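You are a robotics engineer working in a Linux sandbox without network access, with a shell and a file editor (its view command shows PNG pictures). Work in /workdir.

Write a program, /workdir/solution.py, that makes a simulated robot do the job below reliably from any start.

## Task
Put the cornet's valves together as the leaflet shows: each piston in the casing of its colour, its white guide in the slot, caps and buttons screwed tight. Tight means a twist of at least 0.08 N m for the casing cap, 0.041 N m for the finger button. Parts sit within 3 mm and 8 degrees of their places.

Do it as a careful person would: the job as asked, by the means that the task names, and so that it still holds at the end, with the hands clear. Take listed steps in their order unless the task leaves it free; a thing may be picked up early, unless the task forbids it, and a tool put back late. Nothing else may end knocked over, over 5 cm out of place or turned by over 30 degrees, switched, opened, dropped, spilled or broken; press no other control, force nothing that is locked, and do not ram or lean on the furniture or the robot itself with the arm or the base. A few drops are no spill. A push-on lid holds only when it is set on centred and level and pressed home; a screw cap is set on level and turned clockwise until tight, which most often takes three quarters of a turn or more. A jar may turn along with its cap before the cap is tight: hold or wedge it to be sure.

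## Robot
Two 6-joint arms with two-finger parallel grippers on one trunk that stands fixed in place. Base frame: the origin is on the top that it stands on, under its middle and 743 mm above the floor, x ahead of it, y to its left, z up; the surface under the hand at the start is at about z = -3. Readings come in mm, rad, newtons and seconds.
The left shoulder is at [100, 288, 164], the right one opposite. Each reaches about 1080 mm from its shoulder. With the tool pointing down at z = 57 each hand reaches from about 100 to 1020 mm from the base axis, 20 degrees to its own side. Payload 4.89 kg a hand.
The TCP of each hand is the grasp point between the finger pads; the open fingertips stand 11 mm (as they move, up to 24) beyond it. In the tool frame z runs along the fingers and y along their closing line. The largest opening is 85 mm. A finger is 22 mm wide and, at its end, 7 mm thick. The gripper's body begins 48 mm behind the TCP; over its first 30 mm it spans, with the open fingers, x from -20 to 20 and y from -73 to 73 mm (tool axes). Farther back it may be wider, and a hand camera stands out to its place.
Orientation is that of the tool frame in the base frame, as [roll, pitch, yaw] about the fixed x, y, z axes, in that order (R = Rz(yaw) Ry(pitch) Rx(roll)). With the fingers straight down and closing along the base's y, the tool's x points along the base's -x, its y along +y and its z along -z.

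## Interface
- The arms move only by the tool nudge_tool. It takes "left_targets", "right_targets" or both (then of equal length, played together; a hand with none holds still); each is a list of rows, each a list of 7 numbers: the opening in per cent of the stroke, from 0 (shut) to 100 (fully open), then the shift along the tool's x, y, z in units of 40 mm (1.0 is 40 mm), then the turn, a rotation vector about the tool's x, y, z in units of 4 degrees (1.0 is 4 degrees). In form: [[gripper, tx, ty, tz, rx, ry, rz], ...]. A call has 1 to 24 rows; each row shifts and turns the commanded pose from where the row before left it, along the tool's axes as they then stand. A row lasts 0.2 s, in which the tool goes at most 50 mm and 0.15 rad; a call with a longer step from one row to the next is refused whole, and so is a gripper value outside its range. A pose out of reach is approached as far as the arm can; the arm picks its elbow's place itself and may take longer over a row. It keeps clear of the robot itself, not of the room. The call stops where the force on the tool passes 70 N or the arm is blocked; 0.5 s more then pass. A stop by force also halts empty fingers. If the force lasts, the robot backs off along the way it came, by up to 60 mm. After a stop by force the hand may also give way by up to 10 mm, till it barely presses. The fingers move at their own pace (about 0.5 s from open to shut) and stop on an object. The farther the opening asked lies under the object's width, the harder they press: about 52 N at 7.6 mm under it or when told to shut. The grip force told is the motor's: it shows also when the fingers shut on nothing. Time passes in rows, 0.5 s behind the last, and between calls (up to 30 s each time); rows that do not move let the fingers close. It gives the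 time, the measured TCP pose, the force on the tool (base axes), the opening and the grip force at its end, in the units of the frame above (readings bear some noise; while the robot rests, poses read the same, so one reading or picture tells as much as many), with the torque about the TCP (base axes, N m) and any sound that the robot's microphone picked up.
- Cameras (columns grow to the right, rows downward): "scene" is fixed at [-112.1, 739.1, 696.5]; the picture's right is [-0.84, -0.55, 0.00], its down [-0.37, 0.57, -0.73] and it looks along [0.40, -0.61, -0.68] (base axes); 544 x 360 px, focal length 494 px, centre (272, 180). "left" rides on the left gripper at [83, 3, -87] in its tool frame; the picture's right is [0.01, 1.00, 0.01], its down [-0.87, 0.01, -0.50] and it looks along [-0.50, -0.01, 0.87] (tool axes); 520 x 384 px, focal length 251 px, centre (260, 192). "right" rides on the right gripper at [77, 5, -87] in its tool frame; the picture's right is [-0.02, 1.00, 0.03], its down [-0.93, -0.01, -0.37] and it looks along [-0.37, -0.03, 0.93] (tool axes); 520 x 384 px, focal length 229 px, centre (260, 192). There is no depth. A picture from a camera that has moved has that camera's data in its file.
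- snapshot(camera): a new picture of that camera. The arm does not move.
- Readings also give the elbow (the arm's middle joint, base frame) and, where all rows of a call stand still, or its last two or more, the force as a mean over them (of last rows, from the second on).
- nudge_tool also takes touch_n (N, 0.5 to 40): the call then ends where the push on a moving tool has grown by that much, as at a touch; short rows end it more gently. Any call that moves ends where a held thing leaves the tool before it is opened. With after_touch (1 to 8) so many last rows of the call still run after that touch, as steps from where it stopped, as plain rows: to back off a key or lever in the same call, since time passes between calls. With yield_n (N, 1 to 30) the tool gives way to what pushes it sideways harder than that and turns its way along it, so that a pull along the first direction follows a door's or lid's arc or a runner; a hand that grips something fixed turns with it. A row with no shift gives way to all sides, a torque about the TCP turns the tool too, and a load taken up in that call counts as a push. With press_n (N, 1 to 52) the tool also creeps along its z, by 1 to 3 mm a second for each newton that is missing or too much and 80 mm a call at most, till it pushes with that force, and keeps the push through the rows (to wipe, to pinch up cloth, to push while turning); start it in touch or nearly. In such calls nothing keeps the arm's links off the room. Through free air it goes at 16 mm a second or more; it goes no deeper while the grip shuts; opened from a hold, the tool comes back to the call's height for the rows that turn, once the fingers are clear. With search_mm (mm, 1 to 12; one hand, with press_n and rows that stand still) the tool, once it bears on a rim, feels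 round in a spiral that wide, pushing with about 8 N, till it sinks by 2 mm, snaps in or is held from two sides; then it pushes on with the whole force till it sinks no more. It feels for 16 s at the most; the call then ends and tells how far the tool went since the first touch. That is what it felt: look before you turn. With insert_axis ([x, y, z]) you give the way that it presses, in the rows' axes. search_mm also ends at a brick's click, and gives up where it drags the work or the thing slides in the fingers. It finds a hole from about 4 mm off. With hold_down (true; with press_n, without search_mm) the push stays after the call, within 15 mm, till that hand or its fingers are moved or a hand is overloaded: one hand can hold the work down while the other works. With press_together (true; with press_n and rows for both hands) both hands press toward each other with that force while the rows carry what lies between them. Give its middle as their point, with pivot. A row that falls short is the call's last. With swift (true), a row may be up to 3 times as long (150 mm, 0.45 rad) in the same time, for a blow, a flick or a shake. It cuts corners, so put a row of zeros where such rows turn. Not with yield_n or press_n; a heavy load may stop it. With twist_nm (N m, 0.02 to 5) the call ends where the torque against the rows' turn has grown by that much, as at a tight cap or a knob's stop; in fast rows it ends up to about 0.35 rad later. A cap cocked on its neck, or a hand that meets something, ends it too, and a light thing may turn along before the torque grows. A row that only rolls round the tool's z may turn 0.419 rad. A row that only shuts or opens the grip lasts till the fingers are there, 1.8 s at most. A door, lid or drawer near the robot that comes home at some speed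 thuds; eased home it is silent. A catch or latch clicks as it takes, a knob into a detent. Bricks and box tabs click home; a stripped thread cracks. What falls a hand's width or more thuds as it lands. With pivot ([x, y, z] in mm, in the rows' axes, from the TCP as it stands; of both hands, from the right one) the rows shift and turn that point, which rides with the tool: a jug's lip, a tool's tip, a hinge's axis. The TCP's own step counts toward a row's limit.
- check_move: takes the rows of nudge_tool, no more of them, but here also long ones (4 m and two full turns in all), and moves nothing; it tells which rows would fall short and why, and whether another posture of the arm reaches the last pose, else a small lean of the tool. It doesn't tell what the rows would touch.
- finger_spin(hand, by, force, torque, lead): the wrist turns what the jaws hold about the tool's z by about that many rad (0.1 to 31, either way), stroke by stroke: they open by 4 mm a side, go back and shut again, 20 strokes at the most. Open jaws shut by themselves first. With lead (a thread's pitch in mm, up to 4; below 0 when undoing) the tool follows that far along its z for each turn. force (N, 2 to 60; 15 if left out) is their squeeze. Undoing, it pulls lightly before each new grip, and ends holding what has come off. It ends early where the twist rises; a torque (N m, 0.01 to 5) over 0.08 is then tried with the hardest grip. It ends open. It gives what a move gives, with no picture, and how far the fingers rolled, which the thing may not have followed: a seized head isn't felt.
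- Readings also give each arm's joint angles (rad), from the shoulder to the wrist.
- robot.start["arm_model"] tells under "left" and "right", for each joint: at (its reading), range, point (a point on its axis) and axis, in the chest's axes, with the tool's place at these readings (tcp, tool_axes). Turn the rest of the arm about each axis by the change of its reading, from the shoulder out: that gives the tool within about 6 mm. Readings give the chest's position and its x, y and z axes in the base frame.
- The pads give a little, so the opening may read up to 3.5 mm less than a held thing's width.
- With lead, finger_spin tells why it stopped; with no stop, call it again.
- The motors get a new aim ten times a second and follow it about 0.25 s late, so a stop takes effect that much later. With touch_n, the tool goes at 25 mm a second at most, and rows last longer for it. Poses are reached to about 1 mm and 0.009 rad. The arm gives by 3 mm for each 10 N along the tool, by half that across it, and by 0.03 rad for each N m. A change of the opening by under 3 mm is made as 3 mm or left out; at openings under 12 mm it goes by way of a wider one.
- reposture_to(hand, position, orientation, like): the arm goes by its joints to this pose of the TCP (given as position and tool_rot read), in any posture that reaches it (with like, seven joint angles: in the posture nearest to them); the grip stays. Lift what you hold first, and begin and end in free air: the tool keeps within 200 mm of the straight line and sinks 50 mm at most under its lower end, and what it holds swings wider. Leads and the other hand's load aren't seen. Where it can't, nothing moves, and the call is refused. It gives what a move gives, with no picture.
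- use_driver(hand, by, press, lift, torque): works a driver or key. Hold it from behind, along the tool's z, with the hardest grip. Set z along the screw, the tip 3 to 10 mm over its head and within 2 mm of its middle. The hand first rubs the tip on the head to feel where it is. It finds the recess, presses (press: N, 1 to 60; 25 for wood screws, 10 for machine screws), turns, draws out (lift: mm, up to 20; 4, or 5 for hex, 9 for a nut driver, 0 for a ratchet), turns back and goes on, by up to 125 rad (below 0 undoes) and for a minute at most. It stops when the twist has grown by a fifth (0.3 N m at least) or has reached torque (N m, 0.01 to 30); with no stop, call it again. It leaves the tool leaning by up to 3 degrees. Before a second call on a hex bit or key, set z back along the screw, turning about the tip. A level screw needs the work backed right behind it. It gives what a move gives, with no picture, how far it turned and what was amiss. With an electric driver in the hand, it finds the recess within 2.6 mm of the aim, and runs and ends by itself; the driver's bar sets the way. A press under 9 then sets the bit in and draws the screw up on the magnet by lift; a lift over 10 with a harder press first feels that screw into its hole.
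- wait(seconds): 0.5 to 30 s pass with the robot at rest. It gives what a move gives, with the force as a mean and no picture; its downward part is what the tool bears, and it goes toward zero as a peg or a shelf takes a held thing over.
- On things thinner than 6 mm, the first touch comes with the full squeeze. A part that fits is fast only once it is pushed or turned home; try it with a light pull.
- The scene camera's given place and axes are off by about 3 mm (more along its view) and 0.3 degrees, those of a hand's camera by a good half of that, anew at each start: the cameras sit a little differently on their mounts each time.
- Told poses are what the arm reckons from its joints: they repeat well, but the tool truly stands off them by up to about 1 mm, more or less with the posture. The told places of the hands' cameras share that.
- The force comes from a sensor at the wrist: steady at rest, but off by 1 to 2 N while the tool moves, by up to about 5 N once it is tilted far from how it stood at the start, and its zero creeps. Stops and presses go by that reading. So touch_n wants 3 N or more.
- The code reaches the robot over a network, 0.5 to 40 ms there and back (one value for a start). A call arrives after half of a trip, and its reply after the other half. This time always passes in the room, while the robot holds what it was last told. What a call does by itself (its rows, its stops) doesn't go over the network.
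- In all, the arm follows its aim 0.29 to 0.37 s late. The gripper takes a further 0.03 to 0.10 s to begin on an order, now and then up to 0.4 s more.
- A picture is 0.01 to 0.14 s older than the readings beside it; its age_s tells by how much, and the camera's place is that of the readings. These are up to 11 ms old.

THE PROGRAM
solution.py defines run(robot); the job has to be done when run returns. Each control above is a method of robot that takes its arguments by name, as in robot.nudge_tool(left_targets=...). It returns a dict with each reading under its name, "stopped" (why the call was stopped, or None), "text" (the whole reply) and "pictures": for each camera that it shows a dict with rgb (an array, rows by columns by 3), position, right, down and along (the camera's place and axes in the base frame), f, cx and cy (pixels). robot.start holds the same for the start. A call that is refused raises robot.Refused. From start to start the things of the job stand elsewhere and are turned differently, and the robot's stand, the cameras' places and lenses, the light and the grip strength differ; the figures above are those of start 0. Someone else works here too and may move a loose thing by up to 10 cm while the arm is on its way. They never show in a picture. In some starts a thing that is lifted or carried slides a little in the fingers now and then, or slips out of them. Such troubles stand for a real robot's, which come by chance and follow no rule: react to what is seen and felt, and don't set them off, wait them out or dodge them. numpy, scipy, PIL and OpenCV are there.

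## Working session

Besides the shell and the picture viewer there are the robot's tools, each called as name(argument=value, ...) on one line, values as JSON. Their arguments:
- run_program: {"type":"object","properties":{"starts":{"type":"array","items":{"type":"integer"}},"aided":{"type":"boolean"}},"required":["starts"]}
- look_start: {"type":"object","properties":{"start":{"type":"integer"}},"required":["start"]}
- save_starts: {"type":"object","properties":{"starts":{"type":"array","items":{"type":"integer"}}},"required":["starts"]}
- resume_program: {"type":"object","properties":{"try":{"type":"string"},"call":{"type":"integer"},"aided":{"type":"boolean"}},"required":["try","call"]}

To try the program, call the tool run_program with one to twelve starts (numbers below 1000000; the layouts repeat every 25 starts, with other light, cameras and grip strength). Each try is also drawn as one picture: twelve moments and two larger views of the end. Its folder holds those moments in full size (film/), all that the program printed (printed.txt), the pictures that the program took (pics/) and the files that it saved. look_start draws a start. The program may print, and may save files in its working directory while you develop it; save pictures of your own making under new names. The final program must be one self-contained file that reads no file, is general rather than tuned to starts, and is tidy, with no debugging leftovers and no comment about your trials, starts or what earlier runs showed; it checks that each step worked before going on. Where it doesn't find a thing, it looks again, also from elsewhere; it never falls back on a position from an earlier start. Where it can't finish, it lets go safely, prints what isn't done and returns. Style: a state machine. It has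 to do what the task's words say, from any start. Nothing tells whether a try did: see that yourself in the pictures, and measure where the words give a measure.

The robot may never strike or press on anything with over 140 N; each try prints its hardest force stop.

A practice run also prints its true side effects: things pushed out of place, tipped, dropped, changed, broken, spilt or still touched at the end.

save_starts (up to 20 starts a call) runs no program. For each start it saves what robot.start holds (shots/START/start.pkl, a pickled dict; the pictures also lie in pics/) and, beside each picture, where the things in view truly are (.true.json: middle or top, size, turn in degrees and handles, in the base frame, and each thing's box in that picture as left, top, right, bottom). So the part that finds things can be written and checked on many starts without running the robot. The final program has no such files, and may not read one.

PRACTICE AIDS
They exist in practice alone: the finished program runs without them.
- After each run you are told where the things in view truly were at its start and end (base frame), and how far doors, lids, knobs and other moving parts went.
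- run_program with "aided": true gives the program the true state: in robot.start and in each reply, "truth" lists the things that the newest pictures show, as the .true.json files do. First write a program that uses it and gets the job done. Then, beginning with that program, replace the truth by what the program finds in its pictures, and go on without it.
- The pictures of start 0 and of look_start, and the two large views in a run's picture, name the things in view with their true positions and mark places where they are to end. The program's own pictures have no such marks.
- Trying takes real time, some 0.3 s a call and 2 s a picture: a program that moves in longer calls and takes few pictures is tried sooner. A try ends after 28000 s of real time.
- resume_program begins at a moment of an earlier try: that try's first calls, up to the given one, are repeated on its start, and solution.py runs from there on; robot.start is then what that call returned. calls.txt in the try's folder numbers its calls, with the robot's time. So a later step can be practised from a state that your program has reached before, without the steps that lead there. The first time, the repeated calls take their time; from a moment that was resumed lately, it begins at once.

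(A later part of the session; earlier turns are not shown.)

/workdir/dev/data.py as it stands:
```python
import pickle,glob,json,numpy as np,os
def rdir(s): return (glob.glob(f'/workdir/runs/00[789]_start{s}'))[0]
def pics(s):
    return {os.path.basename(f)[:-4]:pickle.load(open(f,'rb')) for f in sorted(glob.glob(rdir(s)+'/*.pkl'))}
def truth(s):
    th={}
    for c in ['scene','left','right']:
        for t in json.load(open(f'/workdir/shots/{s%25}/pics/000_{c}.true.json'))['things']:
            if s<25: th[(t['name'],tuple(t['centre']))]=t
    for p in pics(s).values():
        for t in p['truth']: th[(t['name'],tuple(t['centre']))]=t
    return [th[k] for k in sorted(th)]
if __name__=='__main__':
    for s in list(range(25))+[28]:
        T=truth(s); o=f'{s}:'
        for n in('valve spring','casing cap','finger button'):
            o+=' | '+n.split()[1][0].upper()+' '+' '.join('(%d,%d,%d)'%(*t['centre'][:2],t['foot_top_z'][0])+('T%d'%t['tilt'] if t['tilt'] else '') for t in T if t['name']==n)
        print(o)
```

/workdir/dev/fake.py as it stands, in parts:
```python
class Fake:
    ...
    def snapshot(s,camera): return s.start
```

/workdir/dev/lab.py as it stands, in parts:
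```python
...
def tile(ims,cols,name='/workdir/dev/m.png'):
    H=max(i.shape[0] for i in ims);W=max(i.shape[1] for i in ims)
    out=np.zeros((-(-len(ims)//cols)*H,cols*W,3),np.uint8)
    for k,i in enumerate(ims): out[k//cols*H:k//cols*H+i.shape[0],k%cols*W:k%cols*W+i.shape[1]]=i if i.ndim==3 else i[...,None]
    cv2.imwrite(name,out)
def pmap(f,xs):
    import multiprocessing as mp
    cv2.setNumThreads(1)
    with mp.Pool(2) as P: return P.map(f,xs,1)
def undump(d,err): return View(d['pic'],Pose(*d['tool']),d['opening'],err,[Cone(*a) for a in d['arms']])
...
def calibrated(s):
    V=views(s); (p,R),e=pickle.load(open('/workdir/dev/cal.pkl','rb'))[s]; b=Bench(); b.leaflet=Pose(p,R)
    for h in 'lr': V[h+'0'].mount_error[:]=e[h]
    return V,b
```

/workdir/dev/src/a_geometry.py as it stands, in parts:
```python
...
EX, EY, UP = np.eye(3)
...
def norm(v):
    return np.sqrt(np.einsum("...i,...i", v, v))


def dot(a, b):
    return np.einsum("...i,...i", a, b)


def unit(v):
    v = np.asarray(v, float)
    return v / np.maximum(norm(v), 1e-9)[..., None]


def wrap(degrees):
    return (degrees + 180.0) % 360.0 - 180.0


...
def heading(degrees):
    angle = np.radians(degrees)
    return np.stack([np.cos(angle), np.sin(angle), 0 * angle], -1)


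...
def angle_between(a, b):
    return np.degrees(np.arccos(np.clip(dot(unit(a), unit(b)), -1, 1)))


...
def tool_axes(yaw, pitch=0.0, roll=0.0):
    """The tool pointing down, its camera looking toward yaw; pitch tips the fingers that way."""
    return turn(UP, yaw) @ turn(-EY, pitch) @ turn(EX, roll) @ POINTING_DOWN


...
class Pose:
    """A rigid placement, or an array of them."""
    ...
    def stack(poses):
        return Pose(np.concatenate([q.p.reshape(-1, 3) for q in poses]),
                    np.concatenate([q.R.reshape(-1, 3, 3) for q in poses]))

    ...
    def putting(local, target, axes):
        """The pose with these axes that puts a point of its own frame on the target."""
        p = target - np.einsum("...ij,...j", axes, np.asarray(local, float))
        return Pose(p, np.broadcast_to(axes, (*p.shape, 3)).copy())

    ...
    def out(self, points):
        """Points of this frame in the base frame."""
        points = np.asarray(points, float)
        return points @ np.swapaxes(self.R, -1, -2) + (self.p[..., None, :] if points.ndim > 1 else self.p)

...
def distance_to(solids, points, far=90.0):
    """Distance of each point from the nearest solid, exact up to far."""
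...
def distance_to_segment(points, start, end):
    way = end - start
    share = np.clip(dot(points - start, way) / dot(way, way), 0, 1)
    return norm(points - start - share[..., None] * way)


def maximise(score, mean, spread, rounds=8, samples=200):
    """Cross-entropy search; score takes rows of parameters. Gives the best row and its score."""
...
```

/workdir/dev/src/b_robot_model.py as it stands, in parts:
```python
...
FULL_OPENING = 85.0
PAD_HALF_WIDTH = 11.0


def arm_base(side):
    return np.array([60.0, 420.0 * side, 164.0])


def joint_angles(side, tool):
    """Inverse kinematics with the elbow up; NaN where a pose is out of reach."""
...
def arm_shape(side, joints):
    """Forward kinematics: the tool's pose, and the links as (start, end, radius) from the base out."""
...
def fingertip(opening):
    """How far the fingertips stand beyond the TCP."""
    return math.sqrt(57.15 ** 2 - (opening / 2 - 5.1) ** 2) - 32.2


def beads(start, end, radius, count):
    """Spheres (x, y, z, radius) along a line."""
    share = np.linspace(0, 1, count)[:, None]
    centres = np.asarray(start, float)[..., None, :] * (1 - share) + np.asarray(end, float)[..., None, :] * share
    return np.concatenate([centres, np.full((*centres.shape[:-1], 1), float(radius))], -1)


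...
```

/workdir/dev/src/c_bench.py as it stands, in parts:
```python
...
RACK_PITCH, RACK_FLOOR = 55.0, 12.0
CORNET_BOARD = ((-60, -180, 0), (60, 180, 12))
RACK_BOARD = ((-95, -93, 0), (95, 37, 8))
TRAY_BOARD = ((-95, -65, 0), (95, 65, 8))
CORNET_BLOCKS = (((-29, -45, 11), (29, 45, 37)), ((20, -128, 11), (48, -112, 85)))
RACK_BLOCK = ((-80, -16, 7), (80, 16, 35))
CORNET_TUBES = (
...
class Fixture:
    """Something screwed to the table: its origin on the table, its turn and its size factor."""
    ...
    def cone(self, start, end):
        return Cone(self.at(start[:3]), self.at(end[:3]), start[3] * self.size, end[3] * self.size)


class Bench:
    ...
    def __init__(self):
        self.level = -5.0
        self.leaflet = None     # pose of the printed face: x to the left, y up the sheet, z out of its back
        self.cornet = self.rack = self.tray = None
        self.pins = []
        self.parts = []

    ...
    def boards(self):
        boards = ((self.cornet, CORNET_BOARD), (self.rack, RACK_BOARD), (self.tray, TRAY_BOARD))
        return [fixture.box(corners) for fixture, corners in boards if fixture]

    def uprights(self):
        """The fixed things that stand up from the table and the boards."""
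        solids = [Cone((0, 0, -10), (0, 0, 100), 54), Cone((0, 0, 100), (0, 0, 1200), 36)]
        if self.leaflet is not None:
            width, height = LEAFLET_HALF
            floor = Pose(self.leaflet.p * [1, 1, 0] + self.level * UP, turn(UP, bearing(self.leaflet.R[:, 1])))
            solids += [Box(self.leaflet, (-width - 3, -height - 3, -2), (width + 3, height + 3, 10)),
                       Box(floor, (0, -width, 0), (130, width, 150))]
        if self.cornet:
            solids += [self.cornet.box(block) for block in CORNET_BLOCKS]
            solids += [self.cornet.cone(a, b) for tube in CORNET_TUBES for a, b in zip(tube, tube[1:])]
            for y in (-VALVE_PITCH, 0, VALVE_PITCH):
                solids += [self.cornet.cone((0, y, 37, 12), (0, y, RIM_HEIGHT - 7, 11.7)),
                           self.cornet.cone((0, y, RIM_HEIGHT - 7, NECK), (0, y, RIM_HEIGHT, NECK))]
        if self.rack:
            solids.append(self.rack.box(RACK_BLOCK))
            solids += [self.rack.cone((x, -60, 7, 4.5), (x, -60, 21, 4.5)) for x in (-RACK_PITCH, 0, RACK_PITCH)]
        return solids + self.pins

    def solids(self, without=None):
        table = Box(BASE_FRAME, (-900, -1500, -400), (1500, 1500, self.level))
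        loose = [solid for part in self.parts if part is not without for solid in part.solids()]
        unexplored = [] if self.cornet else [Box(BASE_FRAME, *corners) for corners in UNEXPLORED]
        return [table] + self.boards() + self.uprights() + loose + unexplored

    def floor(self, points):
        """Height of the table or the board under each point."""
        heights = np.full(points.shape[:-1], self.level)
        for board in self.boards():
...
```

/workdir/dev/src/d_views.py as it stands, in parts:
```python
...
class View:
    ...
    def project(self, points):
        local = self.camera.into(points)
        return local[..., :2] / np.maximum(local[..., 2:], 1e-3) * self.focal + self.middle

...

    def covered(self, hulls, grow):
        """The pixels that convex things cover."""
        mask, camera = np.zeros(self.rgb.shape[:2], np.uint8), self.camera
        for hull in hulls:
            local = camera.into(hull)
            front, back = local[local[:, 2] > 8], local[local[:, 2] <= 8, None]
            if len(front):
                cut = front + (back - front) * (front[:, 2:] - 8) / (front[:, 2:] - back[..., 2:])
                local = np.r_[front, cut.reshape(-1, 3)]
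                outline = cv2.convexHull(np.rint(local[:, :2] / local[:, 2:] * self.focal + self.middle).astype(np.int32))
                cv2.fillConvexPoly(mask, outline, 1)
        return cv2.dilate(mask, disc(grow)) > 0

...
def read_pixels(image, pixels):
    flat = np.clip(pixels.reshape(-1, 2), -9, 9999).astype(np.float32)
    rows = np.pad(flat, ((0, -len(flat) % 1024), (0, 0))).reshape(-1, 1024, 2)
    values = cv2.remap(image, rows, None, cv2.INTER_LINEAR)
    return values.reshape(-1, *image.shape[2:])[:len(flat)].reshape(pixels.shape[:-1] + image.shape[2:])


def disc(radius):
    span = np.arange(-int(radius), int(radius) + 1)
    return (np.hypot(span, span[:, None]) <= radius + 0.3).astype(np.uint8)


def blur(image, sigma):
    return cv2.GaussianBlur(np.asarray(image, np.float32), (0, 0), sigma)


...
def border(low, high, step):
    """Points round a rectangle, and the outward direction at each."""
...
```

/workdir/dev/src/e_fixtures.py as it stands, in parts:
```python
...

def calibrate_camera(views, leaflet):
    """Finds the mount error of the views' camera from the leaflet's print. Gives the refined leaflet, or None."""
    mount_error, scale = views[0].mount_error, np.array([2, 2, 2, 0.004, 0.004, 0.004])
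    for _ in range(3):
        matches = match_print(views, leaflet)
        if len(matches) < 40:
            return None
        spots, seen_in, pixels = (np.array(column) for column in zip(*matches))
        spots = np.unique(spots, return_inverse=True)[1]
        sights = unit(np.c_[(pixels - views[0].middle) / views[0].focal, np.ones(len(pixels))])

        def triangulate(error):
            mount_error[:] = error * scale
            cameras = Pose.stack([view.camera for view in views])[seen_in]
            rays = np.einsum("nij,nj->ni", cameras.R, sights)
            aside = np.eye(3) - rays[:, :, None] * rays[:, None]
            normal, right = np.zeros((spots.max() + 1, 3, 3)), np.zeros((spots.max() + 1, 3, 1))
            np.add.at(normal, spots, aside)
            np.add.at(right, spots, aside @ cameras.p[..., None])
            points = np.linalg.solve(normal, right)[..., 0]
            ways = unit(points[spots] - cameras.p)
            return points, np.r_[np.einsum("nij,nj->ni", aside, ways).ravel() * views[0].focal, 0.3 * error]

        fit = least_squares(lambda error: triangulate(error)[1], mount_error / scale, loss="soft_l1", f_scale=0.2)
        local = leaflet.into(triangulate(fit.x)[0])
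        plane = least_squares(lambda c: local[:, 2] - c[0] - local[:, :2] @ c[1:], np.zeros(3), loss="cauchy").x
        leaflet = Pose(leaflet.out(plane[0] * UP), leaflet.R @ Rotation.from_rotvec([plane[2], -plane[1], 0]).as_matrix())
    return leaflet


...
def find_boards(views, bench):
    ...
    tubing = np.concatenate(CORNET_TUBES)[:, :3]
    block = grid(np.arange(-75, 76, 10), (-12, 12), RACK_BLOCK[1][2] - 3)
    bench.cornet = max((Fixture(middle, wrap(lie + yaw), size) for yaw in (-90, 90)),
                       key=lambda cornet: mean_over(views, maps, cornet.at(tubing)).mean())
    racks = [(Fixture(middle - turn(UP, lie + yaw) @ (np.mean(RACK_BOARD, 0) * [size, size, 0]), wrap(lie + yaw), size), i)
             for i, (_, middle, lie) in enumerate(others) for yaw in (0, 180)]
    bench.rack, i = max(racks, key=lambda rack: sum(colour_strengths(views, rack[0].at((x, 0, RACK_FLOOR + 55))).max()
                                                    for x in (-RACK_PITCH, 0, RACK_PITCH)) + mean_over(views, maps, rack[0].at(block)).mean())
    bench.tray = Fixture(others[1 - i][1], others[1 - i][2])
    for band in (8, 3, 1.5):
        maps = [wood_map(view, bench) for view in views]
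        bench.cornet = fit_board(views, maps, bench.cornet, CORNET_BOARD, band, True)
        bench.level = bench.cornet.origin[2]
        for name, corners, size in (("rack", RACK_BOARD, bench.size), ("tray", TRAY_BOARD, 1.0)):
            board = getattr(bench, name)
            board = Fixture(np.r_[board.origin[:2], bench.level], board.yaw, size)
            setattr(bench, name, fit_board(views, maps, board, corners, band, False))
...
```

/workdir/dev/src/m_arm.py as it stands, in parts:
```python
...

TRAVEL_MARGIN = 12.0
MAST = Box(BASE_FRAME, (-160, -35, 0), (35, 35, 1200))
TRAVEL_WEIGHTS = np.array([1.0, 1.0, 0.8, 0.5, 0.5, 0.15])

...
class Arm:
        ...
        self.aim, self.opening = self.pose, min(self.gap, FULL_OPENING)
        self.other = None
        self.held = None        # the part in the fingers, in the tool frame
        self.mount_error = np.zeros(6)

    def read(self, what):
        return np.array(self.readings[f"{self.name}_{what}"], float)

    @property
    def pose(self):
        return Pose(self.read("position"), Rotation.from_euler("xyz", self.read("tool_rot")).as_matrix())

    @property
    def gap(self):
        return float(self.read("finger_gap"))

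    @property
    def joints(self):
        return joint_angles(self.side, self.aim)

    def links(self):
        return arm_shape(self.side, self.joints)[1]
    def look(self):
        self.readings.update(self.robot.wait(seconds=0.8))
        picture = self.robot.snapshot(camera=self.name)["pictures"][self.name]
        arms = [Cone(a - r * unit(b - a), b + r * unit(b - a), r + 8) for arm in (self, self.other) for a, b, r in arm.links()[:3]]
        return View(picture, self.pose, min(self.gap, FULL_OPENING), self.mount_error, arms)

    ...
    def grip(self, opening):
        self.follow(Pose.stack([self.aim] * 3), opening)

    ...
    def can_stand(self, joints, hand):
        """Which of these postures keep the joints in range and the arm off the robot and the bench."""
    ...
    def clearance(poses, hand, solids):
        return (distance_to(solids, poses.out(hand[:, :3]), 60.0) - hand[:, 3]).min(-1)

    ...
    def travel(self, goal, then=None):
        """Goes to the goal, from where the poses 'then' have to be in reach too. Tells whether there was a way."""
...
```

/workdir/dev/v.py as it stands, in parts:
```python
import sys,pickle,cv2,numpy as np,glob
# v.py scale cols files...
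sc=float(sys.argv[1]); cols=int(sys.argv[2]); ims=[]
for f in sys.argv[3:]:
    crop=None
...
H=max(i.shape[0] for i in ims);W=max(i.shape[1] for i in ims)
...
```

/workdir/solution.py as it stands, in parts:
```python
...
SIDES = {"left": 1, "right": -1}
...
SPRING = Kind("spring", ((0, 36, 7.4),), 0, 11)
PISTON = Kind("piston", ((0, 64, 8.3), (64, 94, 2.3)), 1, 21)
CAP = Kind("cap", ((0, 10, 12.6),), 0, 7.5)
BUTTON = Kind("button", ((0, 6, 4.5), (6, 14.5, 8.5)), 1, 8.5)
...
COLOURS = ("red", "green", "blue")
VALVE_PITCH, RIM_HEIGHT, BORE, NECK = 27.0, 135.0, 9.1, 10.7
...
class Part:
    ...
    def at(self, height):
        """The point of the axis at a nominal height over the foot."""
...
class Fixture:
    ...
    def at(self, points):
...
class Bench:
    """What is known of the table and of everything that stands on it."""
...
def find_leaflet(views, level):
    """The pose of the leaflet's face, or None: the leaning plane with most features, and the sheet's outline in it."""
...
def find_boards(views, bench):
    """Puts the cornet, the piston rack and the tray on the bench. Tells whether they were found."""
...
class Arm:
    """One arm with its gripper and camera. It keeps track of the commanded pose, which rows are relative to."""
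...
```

View /workdir/dev/m.png

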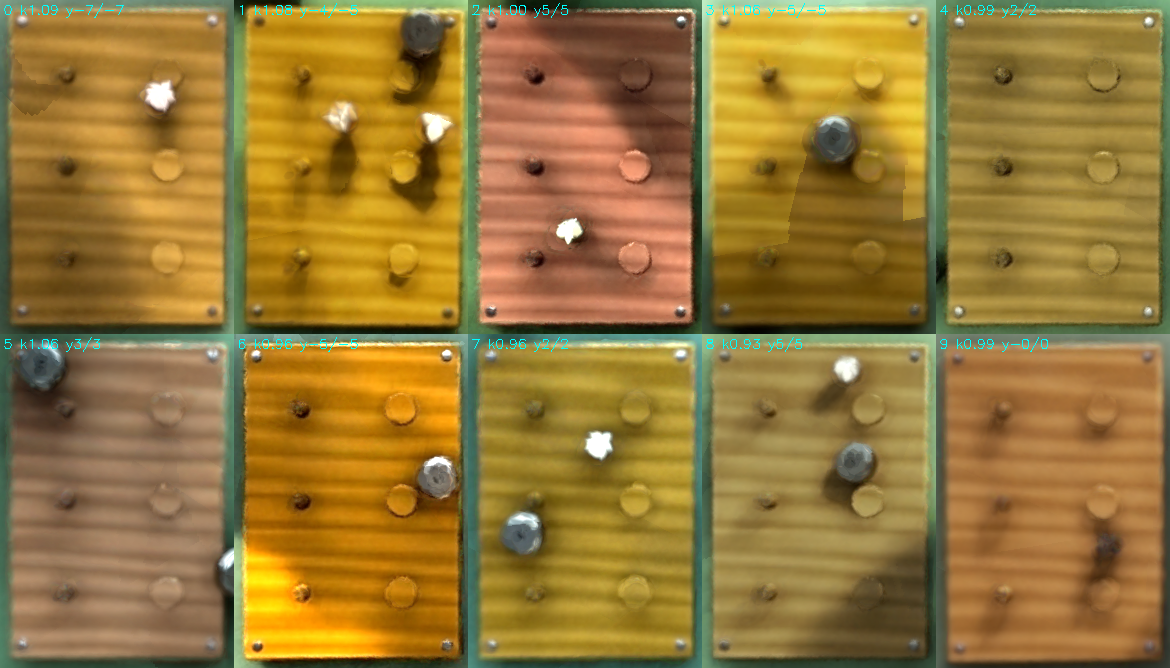

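```bash
cd /workdir && python - <<'E'
import re
def sub(f,a,b):
    s=open(f).read(); assert s.count(a)==1,(f,a,s.count(a)); open(f,'w').write(s.replace(a,b))
f='dev/src/c_bench.py'
sub(f,"        self.pins = []\n","")
sub(f,"""            solids += [self.rack.cone((x, -60, 7, 4.5), (x, -60, 21, 4.5)) for x in (-RACK_PITCH, 0, RACK_PITCH)]
        return solids + self.pins
""","""        return solids

    def pegs(self):
        \"\"\"The pegs and screw heads on the boards.\"\"\"
        solids = []
        for fixture, (low, high), rows in ((self.cornet, CORNET_BOARD, ()), (self.rack, RACK_BOARD, RACK_PEGS), (self.tray, TRAY_BOARD, TRAY_PEGS)):
            pegs = [(x, *row) for x in (-RACK_PITCH, 0, RACK_PITCH) for row in rows]
            pegs += [(x, y, 3.3, 2) for x in (low[0] + 7.5, high[0] - 7.5) for y in (low[1] + 7.5, high[1] - 7.5)]
            solids += [fixture.cone((x, y, high[2], r), (x, y, high[2] + height, r)) for x, y, r, height in pegs if fixture]
        return solids
""")
sub(f,"self.boards() + self.uprights() + loose","self.boards() + self.uprights() + self.pegs() + loose")
sub(f,"RACK_BLOCK = ","RACK_PEGS, TRAY_PEGS = ((-60, 4.5, 13),), ((30, 9.3, 3), (-30, 4.5, 10))    # rows of three: y, radius, height\nRACK_BLOCK = ")
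f='dev/src/e_fixtures.py'
sub(f,"Fixture(others[1 - i][1], others[1 - i][2])","Fixture(others[1 - i][1], bench.cornet.yaw + wrap(2 * (others[1 - i][2] - bench.cornet.yaw)) / 2)")
sub(f,'''def calibrate_camera(views, leaflet):
    """Finds the mount error of the views' camera from the leaflet's print. Gives the refined leaflet, or None."""
''','''def pad_offset(views):
    """How far the camera has to be shifted for the edges of the finger pads to appear where they do."""
    view, edges = views[0], np.mean([view.edges for view in views], 0)
    y, tip = view.opening / 2, fingertip(view.opening)
    outline, outward = (array[:, [2, 0, 1]] for array in border((y + 1.75, tip - 36.8), (y + 7.1, tip - 2.5), 1.3))
    weights = np.tile(1 + 4 * np.abs(outward[:, 2]), 2)
    points, ways = (np.r_[array, array * [1, -1, 1]] for array in (outline + PAD_HALF_WIDTH * EX, np.cross(outward, EX)))
    return maximise(lambda shifts: view.edge_along(edges, view.tool.out(points - shifts[:, None]), ways @ view.tool.R.T) @ weights,
                    np.zeros(3), (1.5, 1, 2), 10, 400)[0]


def calibrate_camera(views, leaflet):
    """Finds a camera's mount error from the leaflet's print and the finger pads. Gives the refined leaflet, or None."""
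''')
sub(f,"    for _ in range(3):\n        matches","    for pad_weight in (0, 3, 3):\n        matches")
sub(f,"\n        def triangulate(error):","        by_pads = mount_error[:3] + np.clip(pad_offset(views), -1.5, 1.5)\n\n        def triangulate(error):")
sub(f,'''            return points, np.r_[np.einsum("nij,nj->ni", aside, ways).ravel() * views[0].focal, 0.3 * error]''','''            misses = np.einsum("nij,nj->ni", aside, ways).ravel() * views[0].focal
            return points, np.r_[misses, 0.3 * error, np.tile(0.2 * pad_weight * (mount_error[:3] - by_pads), 40)]''')
f='dev/src/d_views.py'
sub(f,"    @property\n    def camera","""    @property
    def edges(self):
        return edge_tensor(np.sqrt(self.rgb.mean(-1))[..., None], 0.7)

    @property
    def camera""")
sub(f,"    def covered(","""    def edge_along(self, edges, points, ways):
        \"\"\"How strong an edge runs through each point along its way.\"\"\"
        pixels = self.project(points)
        u, v = np.moveaxis(unit(self.project(points + ways) - pixels), -1, 0)
        return dot(read_pixels(edges, pixels), np.stack([v * v, -2 * u * v, u * u], -1))

    def covered(""")
sub(f,"def disc(","""def edge_tensor(channels, sigma):
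    \"\"\"For each pixel, the direction of its edge as a tensor (uu, uv, vv) whose trace is the edge's strength.\"\"\"
    dv, du = np.gradient(blur(channels, sigma).reshape(channels.shape), axis=(0, 1))
    tensor = np.dstack([dot(du, du), dot(du, dv), dot(dv, dv)])
    return tensor / np.sqrt(tensor[..., :1] + tensor[..., 2:] + 1e-6)


def disc(""")
f='dev/src/m_arm.py'
s=open(f).read()+'''
    # Looking closely

    def viewpoints(self, target, radius, pitches, without):
        """Poses from which the camera sees a ball round the target, the way to the camera at each, and how good the view is."""
        yaw, pitch, depth = np.array(list(itertools.product(range(0, 360, 15), pitches, (45, 70, 105, 150, 210)))).T
        poses = Pose.putting(np.c_[38 - 0.25 * depth, 0 * depth, depth], target, tool_axes(yaw, pitch))
        hand, solids = self.hand(FULL_OPENING), self.bench.solids()
        poses = poses[self.clearance(poses, hand, solids) > TRAVEL_MARGIN + 3]
        poses = poses[poses.out(hand[:, :3])[..., 2].min(-1) > self.bench.level + OVER_LOOSE_PARTS]
        poses = poses[self.can_stand(joint_angles(self.side, poses), hand)]
        sights = poses.out(CAMERA_PLACE) - target
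        rim = target + radius * np.r_[heading(np.arange(0, 360, 60)), [UP]]
        rays = rim[:, None] + unit(sights[:, None] + target - rim)[:, :, None] * np.arange(8, 170, 8)[:, None]
        hidden = distance_to(self.bench.solids(without), rays, 10.0) < 1
        for start, end, thickness in arm_shape(self.side, joint_angles(self.side, poses))[1][:3]:
            hidden |= distance_to_segment(rays, start[:, None, None], end[:, None, None]) < thickness + 5
        return poses, unit(sights), (1.02 - hidden.any(-1).mean(-1)) ** 3 / norm(sights)

    def look_around(self, target, radius, count, pitches=(-20, 0, 20, 40), without=None):
        """Takes close pictures of a place from different sides."""
        poses, sights, worth = self.viewpoints(target, radius, pitches, without)
        views = []
        for _ in range(count + 8):
            if len(views) == count or not worth.any():
                break
            best = np.argmax(worth)
            if self.travel(poses[best]):
                if self.opening < FULL_OPENING:
                    self.grip(FULL_OPENING)
                views.append(self.look())
                worth *= np.minimum(angle_between(sights, sights[best]) / 55, 1)
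            worth[angle_between(sights, sights[best]) < 8] = 0
        return views
'''
s=s.replace("TRAVEL_MARGIN = 12.0\n","TRAVEL_MARGIN = 12.0\nOVER_LOOSE_PARTS = 58.0\n")
open(f,'w').write(s)
sub('dev/src/b_robot_model.py',"PAD_HALF_WIDTH = 11.0\n","PAD_HALF_WIDTH = 11.0\nCAMERA_PLACE = np.array([80.0, 3.0, -87.0])\n")
E
cat > dev/ed.py <<'E'
def sub(f,a,b):
    import glob
    f=glob.glob('/workdir/dev/src/'+f+'*')[0] if '/' not in f else f
    s=open(f).read(); assert s.count(a)==1,(f,a,s.count(a)); open(f,'w').write(s.replace(a,b))
E
cat > dev/t.py <<'E'
exec(open('dev/lab.py').read())
def one(s):
    V,b=calibrated(s); o=str(s)
    for h in 'lr':
        vs=[v for n,v in V.items() if n[0]==h]; e0=vs[0].mount_error.copy(); vs[0].mount_error[:]=0; t=time.time()
        calibrate_camera(vs,b.leaflet); o+=' | %s %s %s %.1f'%(e0[:3].round(1),vs[0].mount_error[:3].round(1),pad_offset(vs).round(2),time.time()-t)
    print(o)
pmap(one,range(12))
E
OMP_NUM_THREADS=1 python -W ignore dev/t.py
```

```text
1 | [ 1.7 -1.4  0.9] [ 1.8 -1.3  0.9] [ 0.04  0.01 -0.04] 1.3 | [ 1.   2.4 -1. ] [ 1.8  2.5 -0.3] [0.23 0.01 0.03] 1.2
2 | [ 0.8 -1.   1.7] [ 0.8 -1.4  2. ] [-0.07 -0.08  0.12] 1.2 | [ 0.6 -0.3 -0.9] [ 0.6 -0.2 -0.9] [-0.04  0.02  0.02] 1.3
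4 | [ 2.4 -0.3  1.5] [ 2.3 -0.3  1.3] [ 0.08 -0.03  0.09] 1.3 | [ 0.7 -2.1  2.5] [ 1.2 -2.3  2.5] [ 0.31 -0.1  -0.26] 1.2
7 | [ 4.7  1.4 -0.8] [ 4.3  1.7 -0.6] [ 0.12 -0.07  0.02] 1.1 | [ 2.4 -0.3 -1.9] [ 2.1 -0.3 -2. ] [0.08 0.   0.03] 1.2
8 | [1.3 1.  3.1] [2.  1.  3.5] [ 0.21 -0.01  0.03] 1.2 | [ 1.6  0.  -0.9] [ 1.6  0.3 -0.5] [-0.06  0.04  0.12] 1.2
10 | [1.9 1.6 1.3] [2.  1.6 1.5] [-0.03 -0.01  0.08] 1.3 | [ 5.3  0.4 -3.9] [ 5.6  0.4 -4. ] [ 0.15 -0.01 -0.09] 1.1
0 | [ 1.6 -0.8 -0.4] [ 1.9 -0.3 -0.3] [0.15 0.07 0.01] 1.4 | [-0.5 -0.4  2.5] [ 0.2 -0.3  3. ] [0.29 0.02 0.01] 1.3
3 | [0.9 0.4 2.9] [1.2 0.2 3. ] [ 0.29 -0.08 -0.07] 1.2 | [1.6 0.5 1.1] [1.9 0.5 1. ] [ 0.19 -0.   -0.1 ] 1.2
5 | [0.2 0.5 3.4] [-0.   0.6  2.8] [-0.03 -0.04 -0.04] 1.3 | [ 1.4 -0.7  6.4] [ 0.1 -0.3  6.1] [-0.4   0.01  0.14] 1.1
6 | [ 2.9 -1.9 -1.7] [ 3.2 -1.5 -2.4] [ 0.13  0.03 -0.13] 1.2 | [ 0.7  0.1 -0.4] [ 1.5 -0.1 -0. ] [ 0.43 -0.03 -0.05] 1.2
9 | [ 0.8 -0.1  3. ] [ 0.8 -0.4  2.9] [ 0.02 -0.17 -0.11] 1.4 | [ 2.3 -1.2 -2.7] [ 2.5 -1.1 -2.5] [ 0.04  0.01 -0.  ] 1.1
11 | [ 3.3 -0.9 -1.8] [ 3.2 -0.  -1.6] [-0.24  0.16  0.17] 1.2 | [ 1.1 -0.3 -0.3] [ 1.2 -1.  -0.5] [ 0.15 -0.15 -0.15] 1.2
```

```bash
cd /workdir && cat > dev/aid.py <<'E'

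import pickle,time
def dump(v): return dict(pic=dict(rgb=v.rgb,position=v.told.p,right=v.told.R[:,0],down=v.told.R[:,1],along=v.told.R[:,2],f=v.focal,cx=v.middle[0]+.5,cy=v.middle[1]+.5),tool=(v.tool.p,v.tool.R),opening=v.opening,arms=[(a.start,a.start+a.axis*a.length,a.radius) for a in v.arms],err=v.mount_error.copy(),truth=getattr(v,'truth',None))
class Spy:
    def __init__(s,robot): s.r=robot; s.start=robot.start; s.Refused=robot.Refused; s.truth=robot.start.get('truth') or []; s.all={(t['name'],tuple(t['centre'])):t for t in s.truth}
    def __getattr__(s,n):
        def f(**k):
            r=getattr(s.r,n)(**k)
            if n=='snapshot': s.truth=r.get('truth') or []; s.all.update({(t['name'],tuple(t['centre'])):t for t in s.truth})
            return r
        return f
_look=Arm.look
def look(self):
    v=_look(self); v.truth=self.robot.truth; return v
Arm.look=look
def true_part(t,k):
    kind={'spring':SPRING,'piston':PISTON,'cap':CAP,'button':BUTTON}.get(t['name'].split()[-1])
    if kind and t['name'].split()[0] in('valve','casing','finger')+COLOURS: return Part(kind,k,np.array(t['centre'],float),UP*(-1 if t['tilt']>120 else 1))
E
cat > dev/e12.py <<'E'
SURVEY = ((300, 170, 290, -35, 35), (340, 10, 290, 15, 45), (340, 60, 320, -5, 15), (350, 80, 310, -170, 0), (130, 140, 305, -150, 0),
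          (230, 50, 280, 0, 0), (200, 170, 280, 110, 0), (330, 280, 305, 60, 0), (500, 280, 320, 30, 0),
          (400, 280, 320, -130, 0), (280, 265, 300, -70, 10))
def run(robot):
    robot=Spy(robot); rd=dict(robot.start); b=Bench(); L,R=[Arm(robot,rd,b,n) for n in SIDES]; L.other,R.other=R,L; V={}
    for a in (R,L):
        for i,(x,y,z,yaw,pitch) in enumerate(SURVEY):
            if a.travel(Pose(np.array([x,y*a.side,z],float),tool_axes(yaw*a.side,pitch))): V[a.name[0]+str(i)]=a.look()
            else: print('no way',a.name,i)
    b.leaflet=find_leaflet(list(V.values()),b.level)
    for h in 'lr': b.leaflet=calibrate_camera([v for n,v in V.items() if n[0]==h],b.leaflet)
    pickle.dump({n:dump(v) for n,v in V.items()},open('survey.pkl','wb'))
    assert find_boards(list(V.values()),b)
    T=[t for t in robot.all.values() if true_part(t,1)]; b.parts=[true_part(t,b.size) for t in T]
    out=dict(leaflet=(b.leaflet.p,b.leaflet.R),boards=[(f.origin,f.yaw,f.size) for f in(b.cornet,b.rack,b.tray)],parts=[],casings={},truth=T)
    try:
        for a in (L,R):
            out['casings'][a.name]=[dump(v) for v in a.look_around(b.cornet.at((0,0,RIM_HEIGHT+2)),10,5,(-15,0,15,30))]
            for t,p in zip(T,b.parts):
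                if p.centre[1]*a.side>0 or (p.centre[1]==0 and a is L):
                    c=p.at(62) if p.kind is PISTON else p.centre
                    vs=a.look_around(c,10,4,without=p)
                    if len(vs)<3: print('other arm',t['name'],c,len(vs)); vs+=a.other.look_around(c,10,4-len(vs),without=p)
                    out['parts'].append((t,[dump(v) for v in vs]))
    finally:
        pickle.dump(out,open('close.pkl','wb'))
        print(len(T),[k for k,t in robot.all.items() if true_part(t,1) and t not in T],rd['t'],time.process_time())
E
cat dev/src/*.py dev/aid.py dev/e12.py > solution.py
```

```text
(no output)
```

run_program(starts=[3,5], aided=true)

```text
start 3: the program crashed; ended at 200 s after 148 calls; force stops 0; side effects: none; picture: runs/024_start3/film.png
truly, at the start (base frame, mm): valve spring middle [69.0, 182.0, 15.0], turned -41.0 degrees; red piston middle [259.0, 393.0, 59.0], turned -60.0 degrees; green piston middle [200.0, 399.0, 59.0], turned -145.0 degrees; blue piston middle [318.0, 389.0, 59.0], turned -75.0 degrees; casing cap middle [164.0, -335.0, 2.0], turned -86.0 degrees; finger button middle [69.0, -146.0, 4.0], turned -90.0 degrees; casing cap middle [196.0, -193.0, 10.0], turned -98.0 degrees; finger button middle [317.0, -257.0, 5.0], turned 91.0 degrees; casing cap middle [60.0, -246.0, 2.0], turned 66.0 degrees; leaflet middle [437.0, -8.0, 129.0], turned -91.0 degrees
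truly, at the end (base frame, mm): valve spring middle [69.0, 182.0, 15.0], turned -41.0 degrees; red piston middle [259.0, 393.0, 59.0], turned -60.0 degrees; valve spring middle [295.0, 99.0, 15.0], turned 136.0 degrees; green piston middle [200.0, 399.0, 59.0], turned -145.0 degrees; valve spring middle [167.0, 496.0, 15.0], turned 20.0 degrees; blue piston middle [318.0, 389.0, 59.0], turned -75.0 degrees; finger button middle [69.0, -146.0, 4.0], turned -90.0 degrees; casing cap middle [196.0, -193.0, 10.0], turned -98.0 degrees; finger button middle [317.0, -257.0, 5.0], turned 91.0 degrees; casing cap middle [60.0, -246.0, 2.0], turned 66.0 degrees; finger button middle [263.0, 24.0, 5.0], turned -83.0 degrees; leaflet middle [437.0, -8.0, 129.0], turned -91.0 degrees
12 [] 199.8 10.484751231
Traceback (most recent call last):
  File "solution.py", line 1047, in run
    vs=a.look_around(c,10,4,without=p)
  File "solution.py", line 1001, in look_around
    if self.travel(poses[best]):
       ~~~~~~~~~~~^^^^^^^^^^^^^
  File "solution.py", line 972, in travel
    self.go(path)
    ~~~~~~~^^^^^^
  File "solution.py", line 840, in go
    raise Setback(f"the {self.name} arm was stopped on its way: {stopped}")
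<run_path>.Setback: the left arm was stopped on its way: stopped in row 21 (left hand): the arm was blocked; the commanded pose is now the measured one

start 5: the program ran to its end; ended at 563 s after 356 calls; force stops 0; side effects: none; picture: runs/024_start5/film.png
truly, at the start (base frame, mm): red piston middle [279.0, 307.0, 54.0], turned -52.0 degrees; green piston middle [220.0, 305.0, 54.0], turned -137.0 degrees; blue piston middle [338.0, 310.0, 54.0], turned -67.0 degrees; casing cap middle [124.0, -97.0, -3.0], turned -121.0 degrees; finger button middle [432.0, -207.0, -1.0], turned -150.0 degrees; finger button middle [438.0, -362.0, -1.0], turned 39.0 degrees; casing cap middle [348.0, -218.0, 2.0], turned -66.0 degrees; leaflet middle [564.0, 125.0, 124.0], turned -84.0 degrees; pick tin middle [779.0, 570.0, 1.0], turned -77.0 degrees; earplug case middle [851.0, 464.0, 2.0], turned 163.0 degrees
truly, at the end (base frame, mm): red piston middle [279.0, 307.0, 54.0], turned -52.0 degrees; valve spring middle [116.0, 4.0, 11.0], turned 49.0 degrees; green piston middle [220.0, 305.0, 54.0], turned -137.0 degrees; blue piston middle [338.0, 310.0, 54.0], turned -67.0 degrees; casing cap middle [124.0, -97.0, -3.0], turned -121.0 degrees; finger button middle [432.0, -207.0, -1.0], turned -150.0 degrees; casing cap middle [230.0, -339.0, 5.0], turned -77.0 degrees; finger button middle [438.0, -362.0, -1.0], turned 39.0 degrees; casing cap middle [348.0, -218.0, 2.0], turned -66.0 degrees
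12 [] 562.5 18.661222286
```

```bash
cd /workdir; tail -n 4 runs/024_start3/calls.txt | cut -c1-400; ls runs/024_start3 runs/024_start3/film
```

```text
145 194.3 s wait
146 194.4 s snapshot
147 194.5 s check_move
148 199.8 s nudge_tool
runs/024_start3:
calls.txt
close.pkl
film
film.png
pics
printed.txt
solution.py
survey.pkl

runs/024_start3/film:
00_0s.png
01_11s.png
02_33s.png
03_46s.png
04_57s.png
05_81s.png
06_92s.png
07_120s.png
08_134s.png
09_154s.png
10_183s.png
11_200s.png
```

View /workdir/runs/024_start3/film.png

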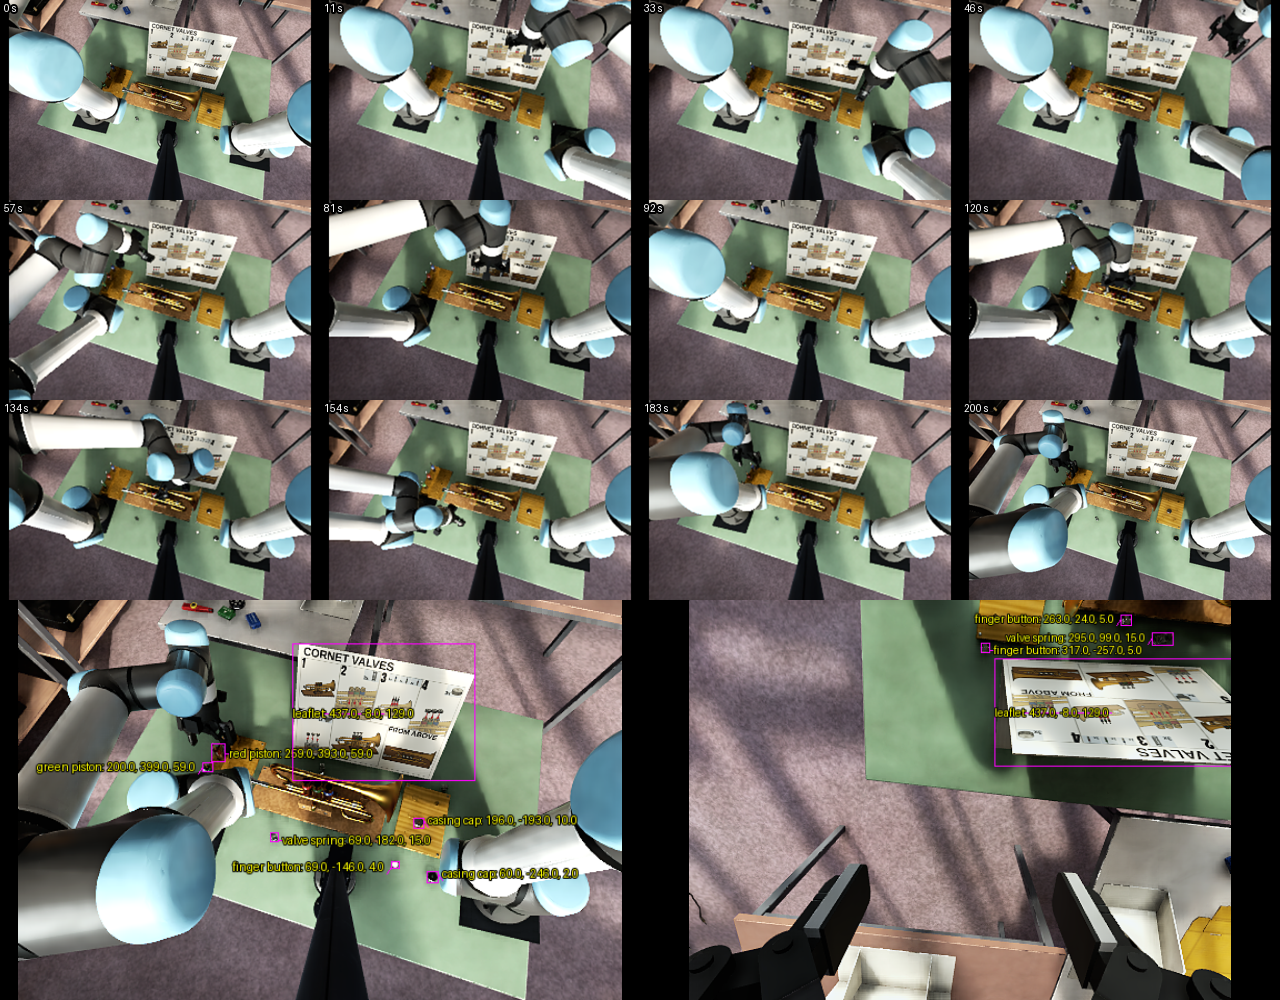

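```bash
cd /workdir && cat > dev/e13.py <<'E'

def run(robot):
    print(robot.start['text'][:900])
    robot.snapshot(camera='scene')
E
cat dev/src/*.py dev/e13.py > solution.py
```

```text
(no output)
```

resume_program(try="024_start3", call=148)

```text
start 3: the program ran to its end; ended at 200 s after 1 calls; force stops 0; side effects: none; picture: runs/025_start3/film.png
truly, at the start (base frame, mm): valve spring middle [69.0, 182.0, 15.0], turned -41.0 degrees; red piston middle [259.0, 393.0, 59.0], turned -60.0 degrees; green piston middle [200.0, 399.0, 59.0], turned -145.0 degrees; blue piston middle [318.0, 389.0, 59.0], turned -75.0 degrees; casing cap middle [164.0, -335.0, 2.0], turned -86.0 degrees; finger button middle [69.0, -146.0, 4.0], turned -90.0 degrees; casing cap middle [196.0, -193.0, 10.0], turned -98.0 degrees; finger button middle [317.0, -257.0, 5.0], turned 91.0 degrees; casing cap middle [60.0, -246.0, 2.0], turned 66.0 degrees; leaflet middle [437.0, -8.0, 129.0], turned -91.0 degrees
truly, at the end (base frame, mm): valve spring middle [69.0, 182.0, 15.0], turned -41.0 degrees; red piston middle [259.0, 393.0, 59.0], turned -60.0 degrees; valve spring middle [295.0, 99.0, 15.0], turned 136.0 degrees; green piston middle [200.0, 399.0, 59.0], turned -145.0 degrees; finger button middle [69.0, -146.0, 4.0], turned -90.0 degrees; casing cap middle [196.0, -193.0, 10.0], turned -98.0 degrees; finger button middle [317.0, -257.0, 5.0], turned 91.0 degrees; casing cap middle [60.0, -246.0, 2.0], turned 66.0 degrees; finger button middle [263.0, 24.0, 5.0], turned -83.0 degrees; leaflet middle [437.0, -8.0, 129.0], turned -91.0 degrees
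t: 199.8
left_position: [244.5, 388.3, 124.6]
left_tool_rot: [-3.108, 0.318, -0.098]
left_wrist_force: [-0.1, -0.5, -1.1]
left_wrist_torque: [0.09, 0.03, -0.03]
left_finger_gap: 85.1
left_grasp_force: 0.1
left_joint angles: [-0.356, -0.595, 0.0, 2.517, 1.648, 1.738, 2.705]
left_elbow: [-160.9, 330.0, 515.9]
right_position: [490.2, -285.5, 558.8]
right_tool_rot: [3.138, 0.0, -3.14]
right_wrist_force: [-0.3, 0.2, 0.2]
right_wrist_torque: [-0.03, -0.05, 0.0]
right_finger_gap: 85.1
right_grasp_force: 0.0
right_joint angles: [0.0, 0.0, 0.0, 1.0, 1.002, 1.567, -0.003]
right_elbow: [60.1, -412.8, 589.0]
left joints allow a turn about the tool's z of: [5.76, -0.349]
the left upper arm leant on something, up to 92 N
chest position: [0.0, -0.0, 164.1]
chest axes: [[1.0, -0.0001, 0.0], [0.0001, 1.0, 0.0], [0.0, 0.0, 1.0]]
head pan, tilt: [0.227, 1.204]
hardest press of base, trunk or arm so far: 92
```

```bash
cd /workdir && cat >> dev/lab.py <<'E'
def undump2(d):
    v=undump(d,d['err']); v.truth=d.get('truth'); return v
def closeups(s):
    d=pickle.load(open(sorted(glob.glob(f'/workdir/runs/*_start{s}/close.pkl'))[-1],'rb')); b=Bench(); b.leaflet=Pose(*d['leaflet']); b.cornet,b.rack,b.tray=[Fixture(*f) for f in d['boards']]; b.level=b.cornet.origin[2]
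    return b,d
E
cat > dev/t.py <<'E'
exec(open('dev/lab.py').read())
B=pickle.load(open('dev/boards.pkl','rb'))
b,d=closeups(3)
for cor,q in((b.cornet,[-.356,-.595,2.517,1.648,1.738,2.705]),(Fixture(*B[0][0]),[-.34,-.6,2.5,1.6,1.7,2.7])):
    b.cornet=cor; L=arm_shape(1,np.array(q))[1]; inward=unit(L[1][1]-L[1][0])
    for i in(1,2): 
        s=beads(*L[i],30); print(i,(distance_to(b.solids(),s[:,:3],200.)-s[:,3]).min())
    for y in(178,165,150):
        p=cor.at((-24,y,97))-arm_base(1); print(y,'along',p@inward,'radial',norm(p-(p@inward)*inward),p[2])
E
python dev/t.py; ls runs/025_start3/pics; python dev/v.py 2 2 runs/025_start3/pics/*scene.png@150,100,330,260 runs/024_start3/film/11_200s.png@60,60,330,260
```

```text
1 17.493173944815226
2 35.83078481314395
178 along 176.34720072676961 radial 93.33847439175075 -64.53939338778402
165 along 188.79000715920182 radial 89.20678895086007 -64.53939338778402
150 along 203.1470915043159 radial 84.69081296514577 -64.53939338778402
1 25.203735096691034
2 37.030242764375984
178 along 161.51631946379018 radial 102.90143485258412 -61.07602152831005
165 along 174.24869451933037 radial 97.93560976578324 -61.07602152831005
150 along 188.93989650649203 radial 92.40101572800256 -61.07602152831005
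175_scene.json
175_scene.png[ WARN:0@0.006] global loadsave.cpp:275 findDecoder imread_('runs/025_start3/pics/*scene.png'): can't open/read file: check file path/integrity
Traceback (most recent call last):
  File "/workdir/dev/v.py", line 8, in <module>
    if crop: im=im[crop[1]:crop[1]+crop[3],crop[0]:crop[0]+crop[2]]
                ~~^^^^^^^^^^^^^^^^^^^^^^^^^^^^^^^^^^^^^^^^^^^^^^^^^
TypeError: 'NoneType' object is not subscriptable
```

View /workdir/dev/m.png

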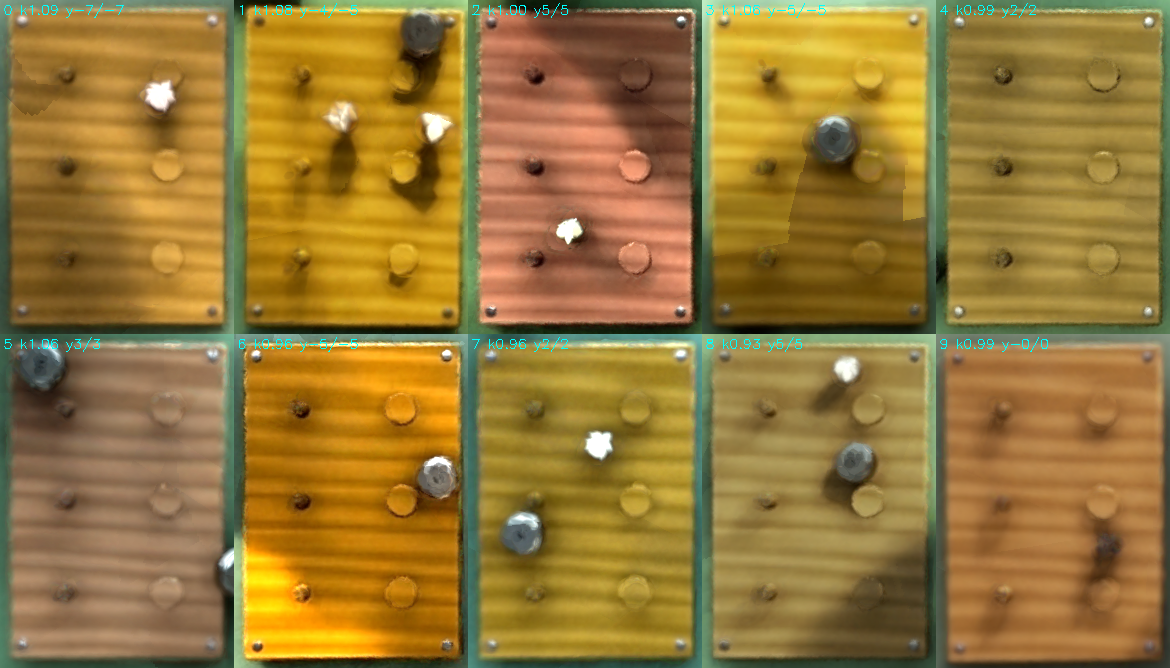

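```bash
cd /workdir && cat > dev/t.py <<'E'
exec(open('dev/lab.py').read())
import json
b,d=closeups(3)
j=json.load(open('runs/025_start3/pics/175_scene.json')); print(j)
ims=[]
# hand views that show the housing and the mouthpiece
V=[undump2(x) for x in pickle.load(open('runs/024_start3/survey.pkl','rb')).values()]+[undump2(x) for t,vs in d['parts'] for x in vs]
j['rgb']=cv2.imread('runs/025_start3/pics/175_scene.png')[...,::-1]
cv2.imwrite('dev/m.png',np.hstack([cv2.resize(j['rgb'][...,::-1],None,fx=1.5,fy=1.5),cv2.resize(cv2.imread('runs/024_start3/film.png')[700:880,100:340],None,fx=3,fy=3,interpolation=cv2.INTER_CUBIC)]))
E
python dev/t.py; grep -il "leant" runs/*/printed.txt
```

```text
{'position': [-105.8, 12.4, 837.9], 'right': [0.2247, -0.9744, 0.0], 'down': [-0.9097, -0.2098, -0.3583], 'along': [0.3492, 0.0805, -0.9336], 'f': 280.5, 'cx': 272.0, 'cy': 180.0, 'age_s': 0.062}
runs/025_start3/printed.txt
```

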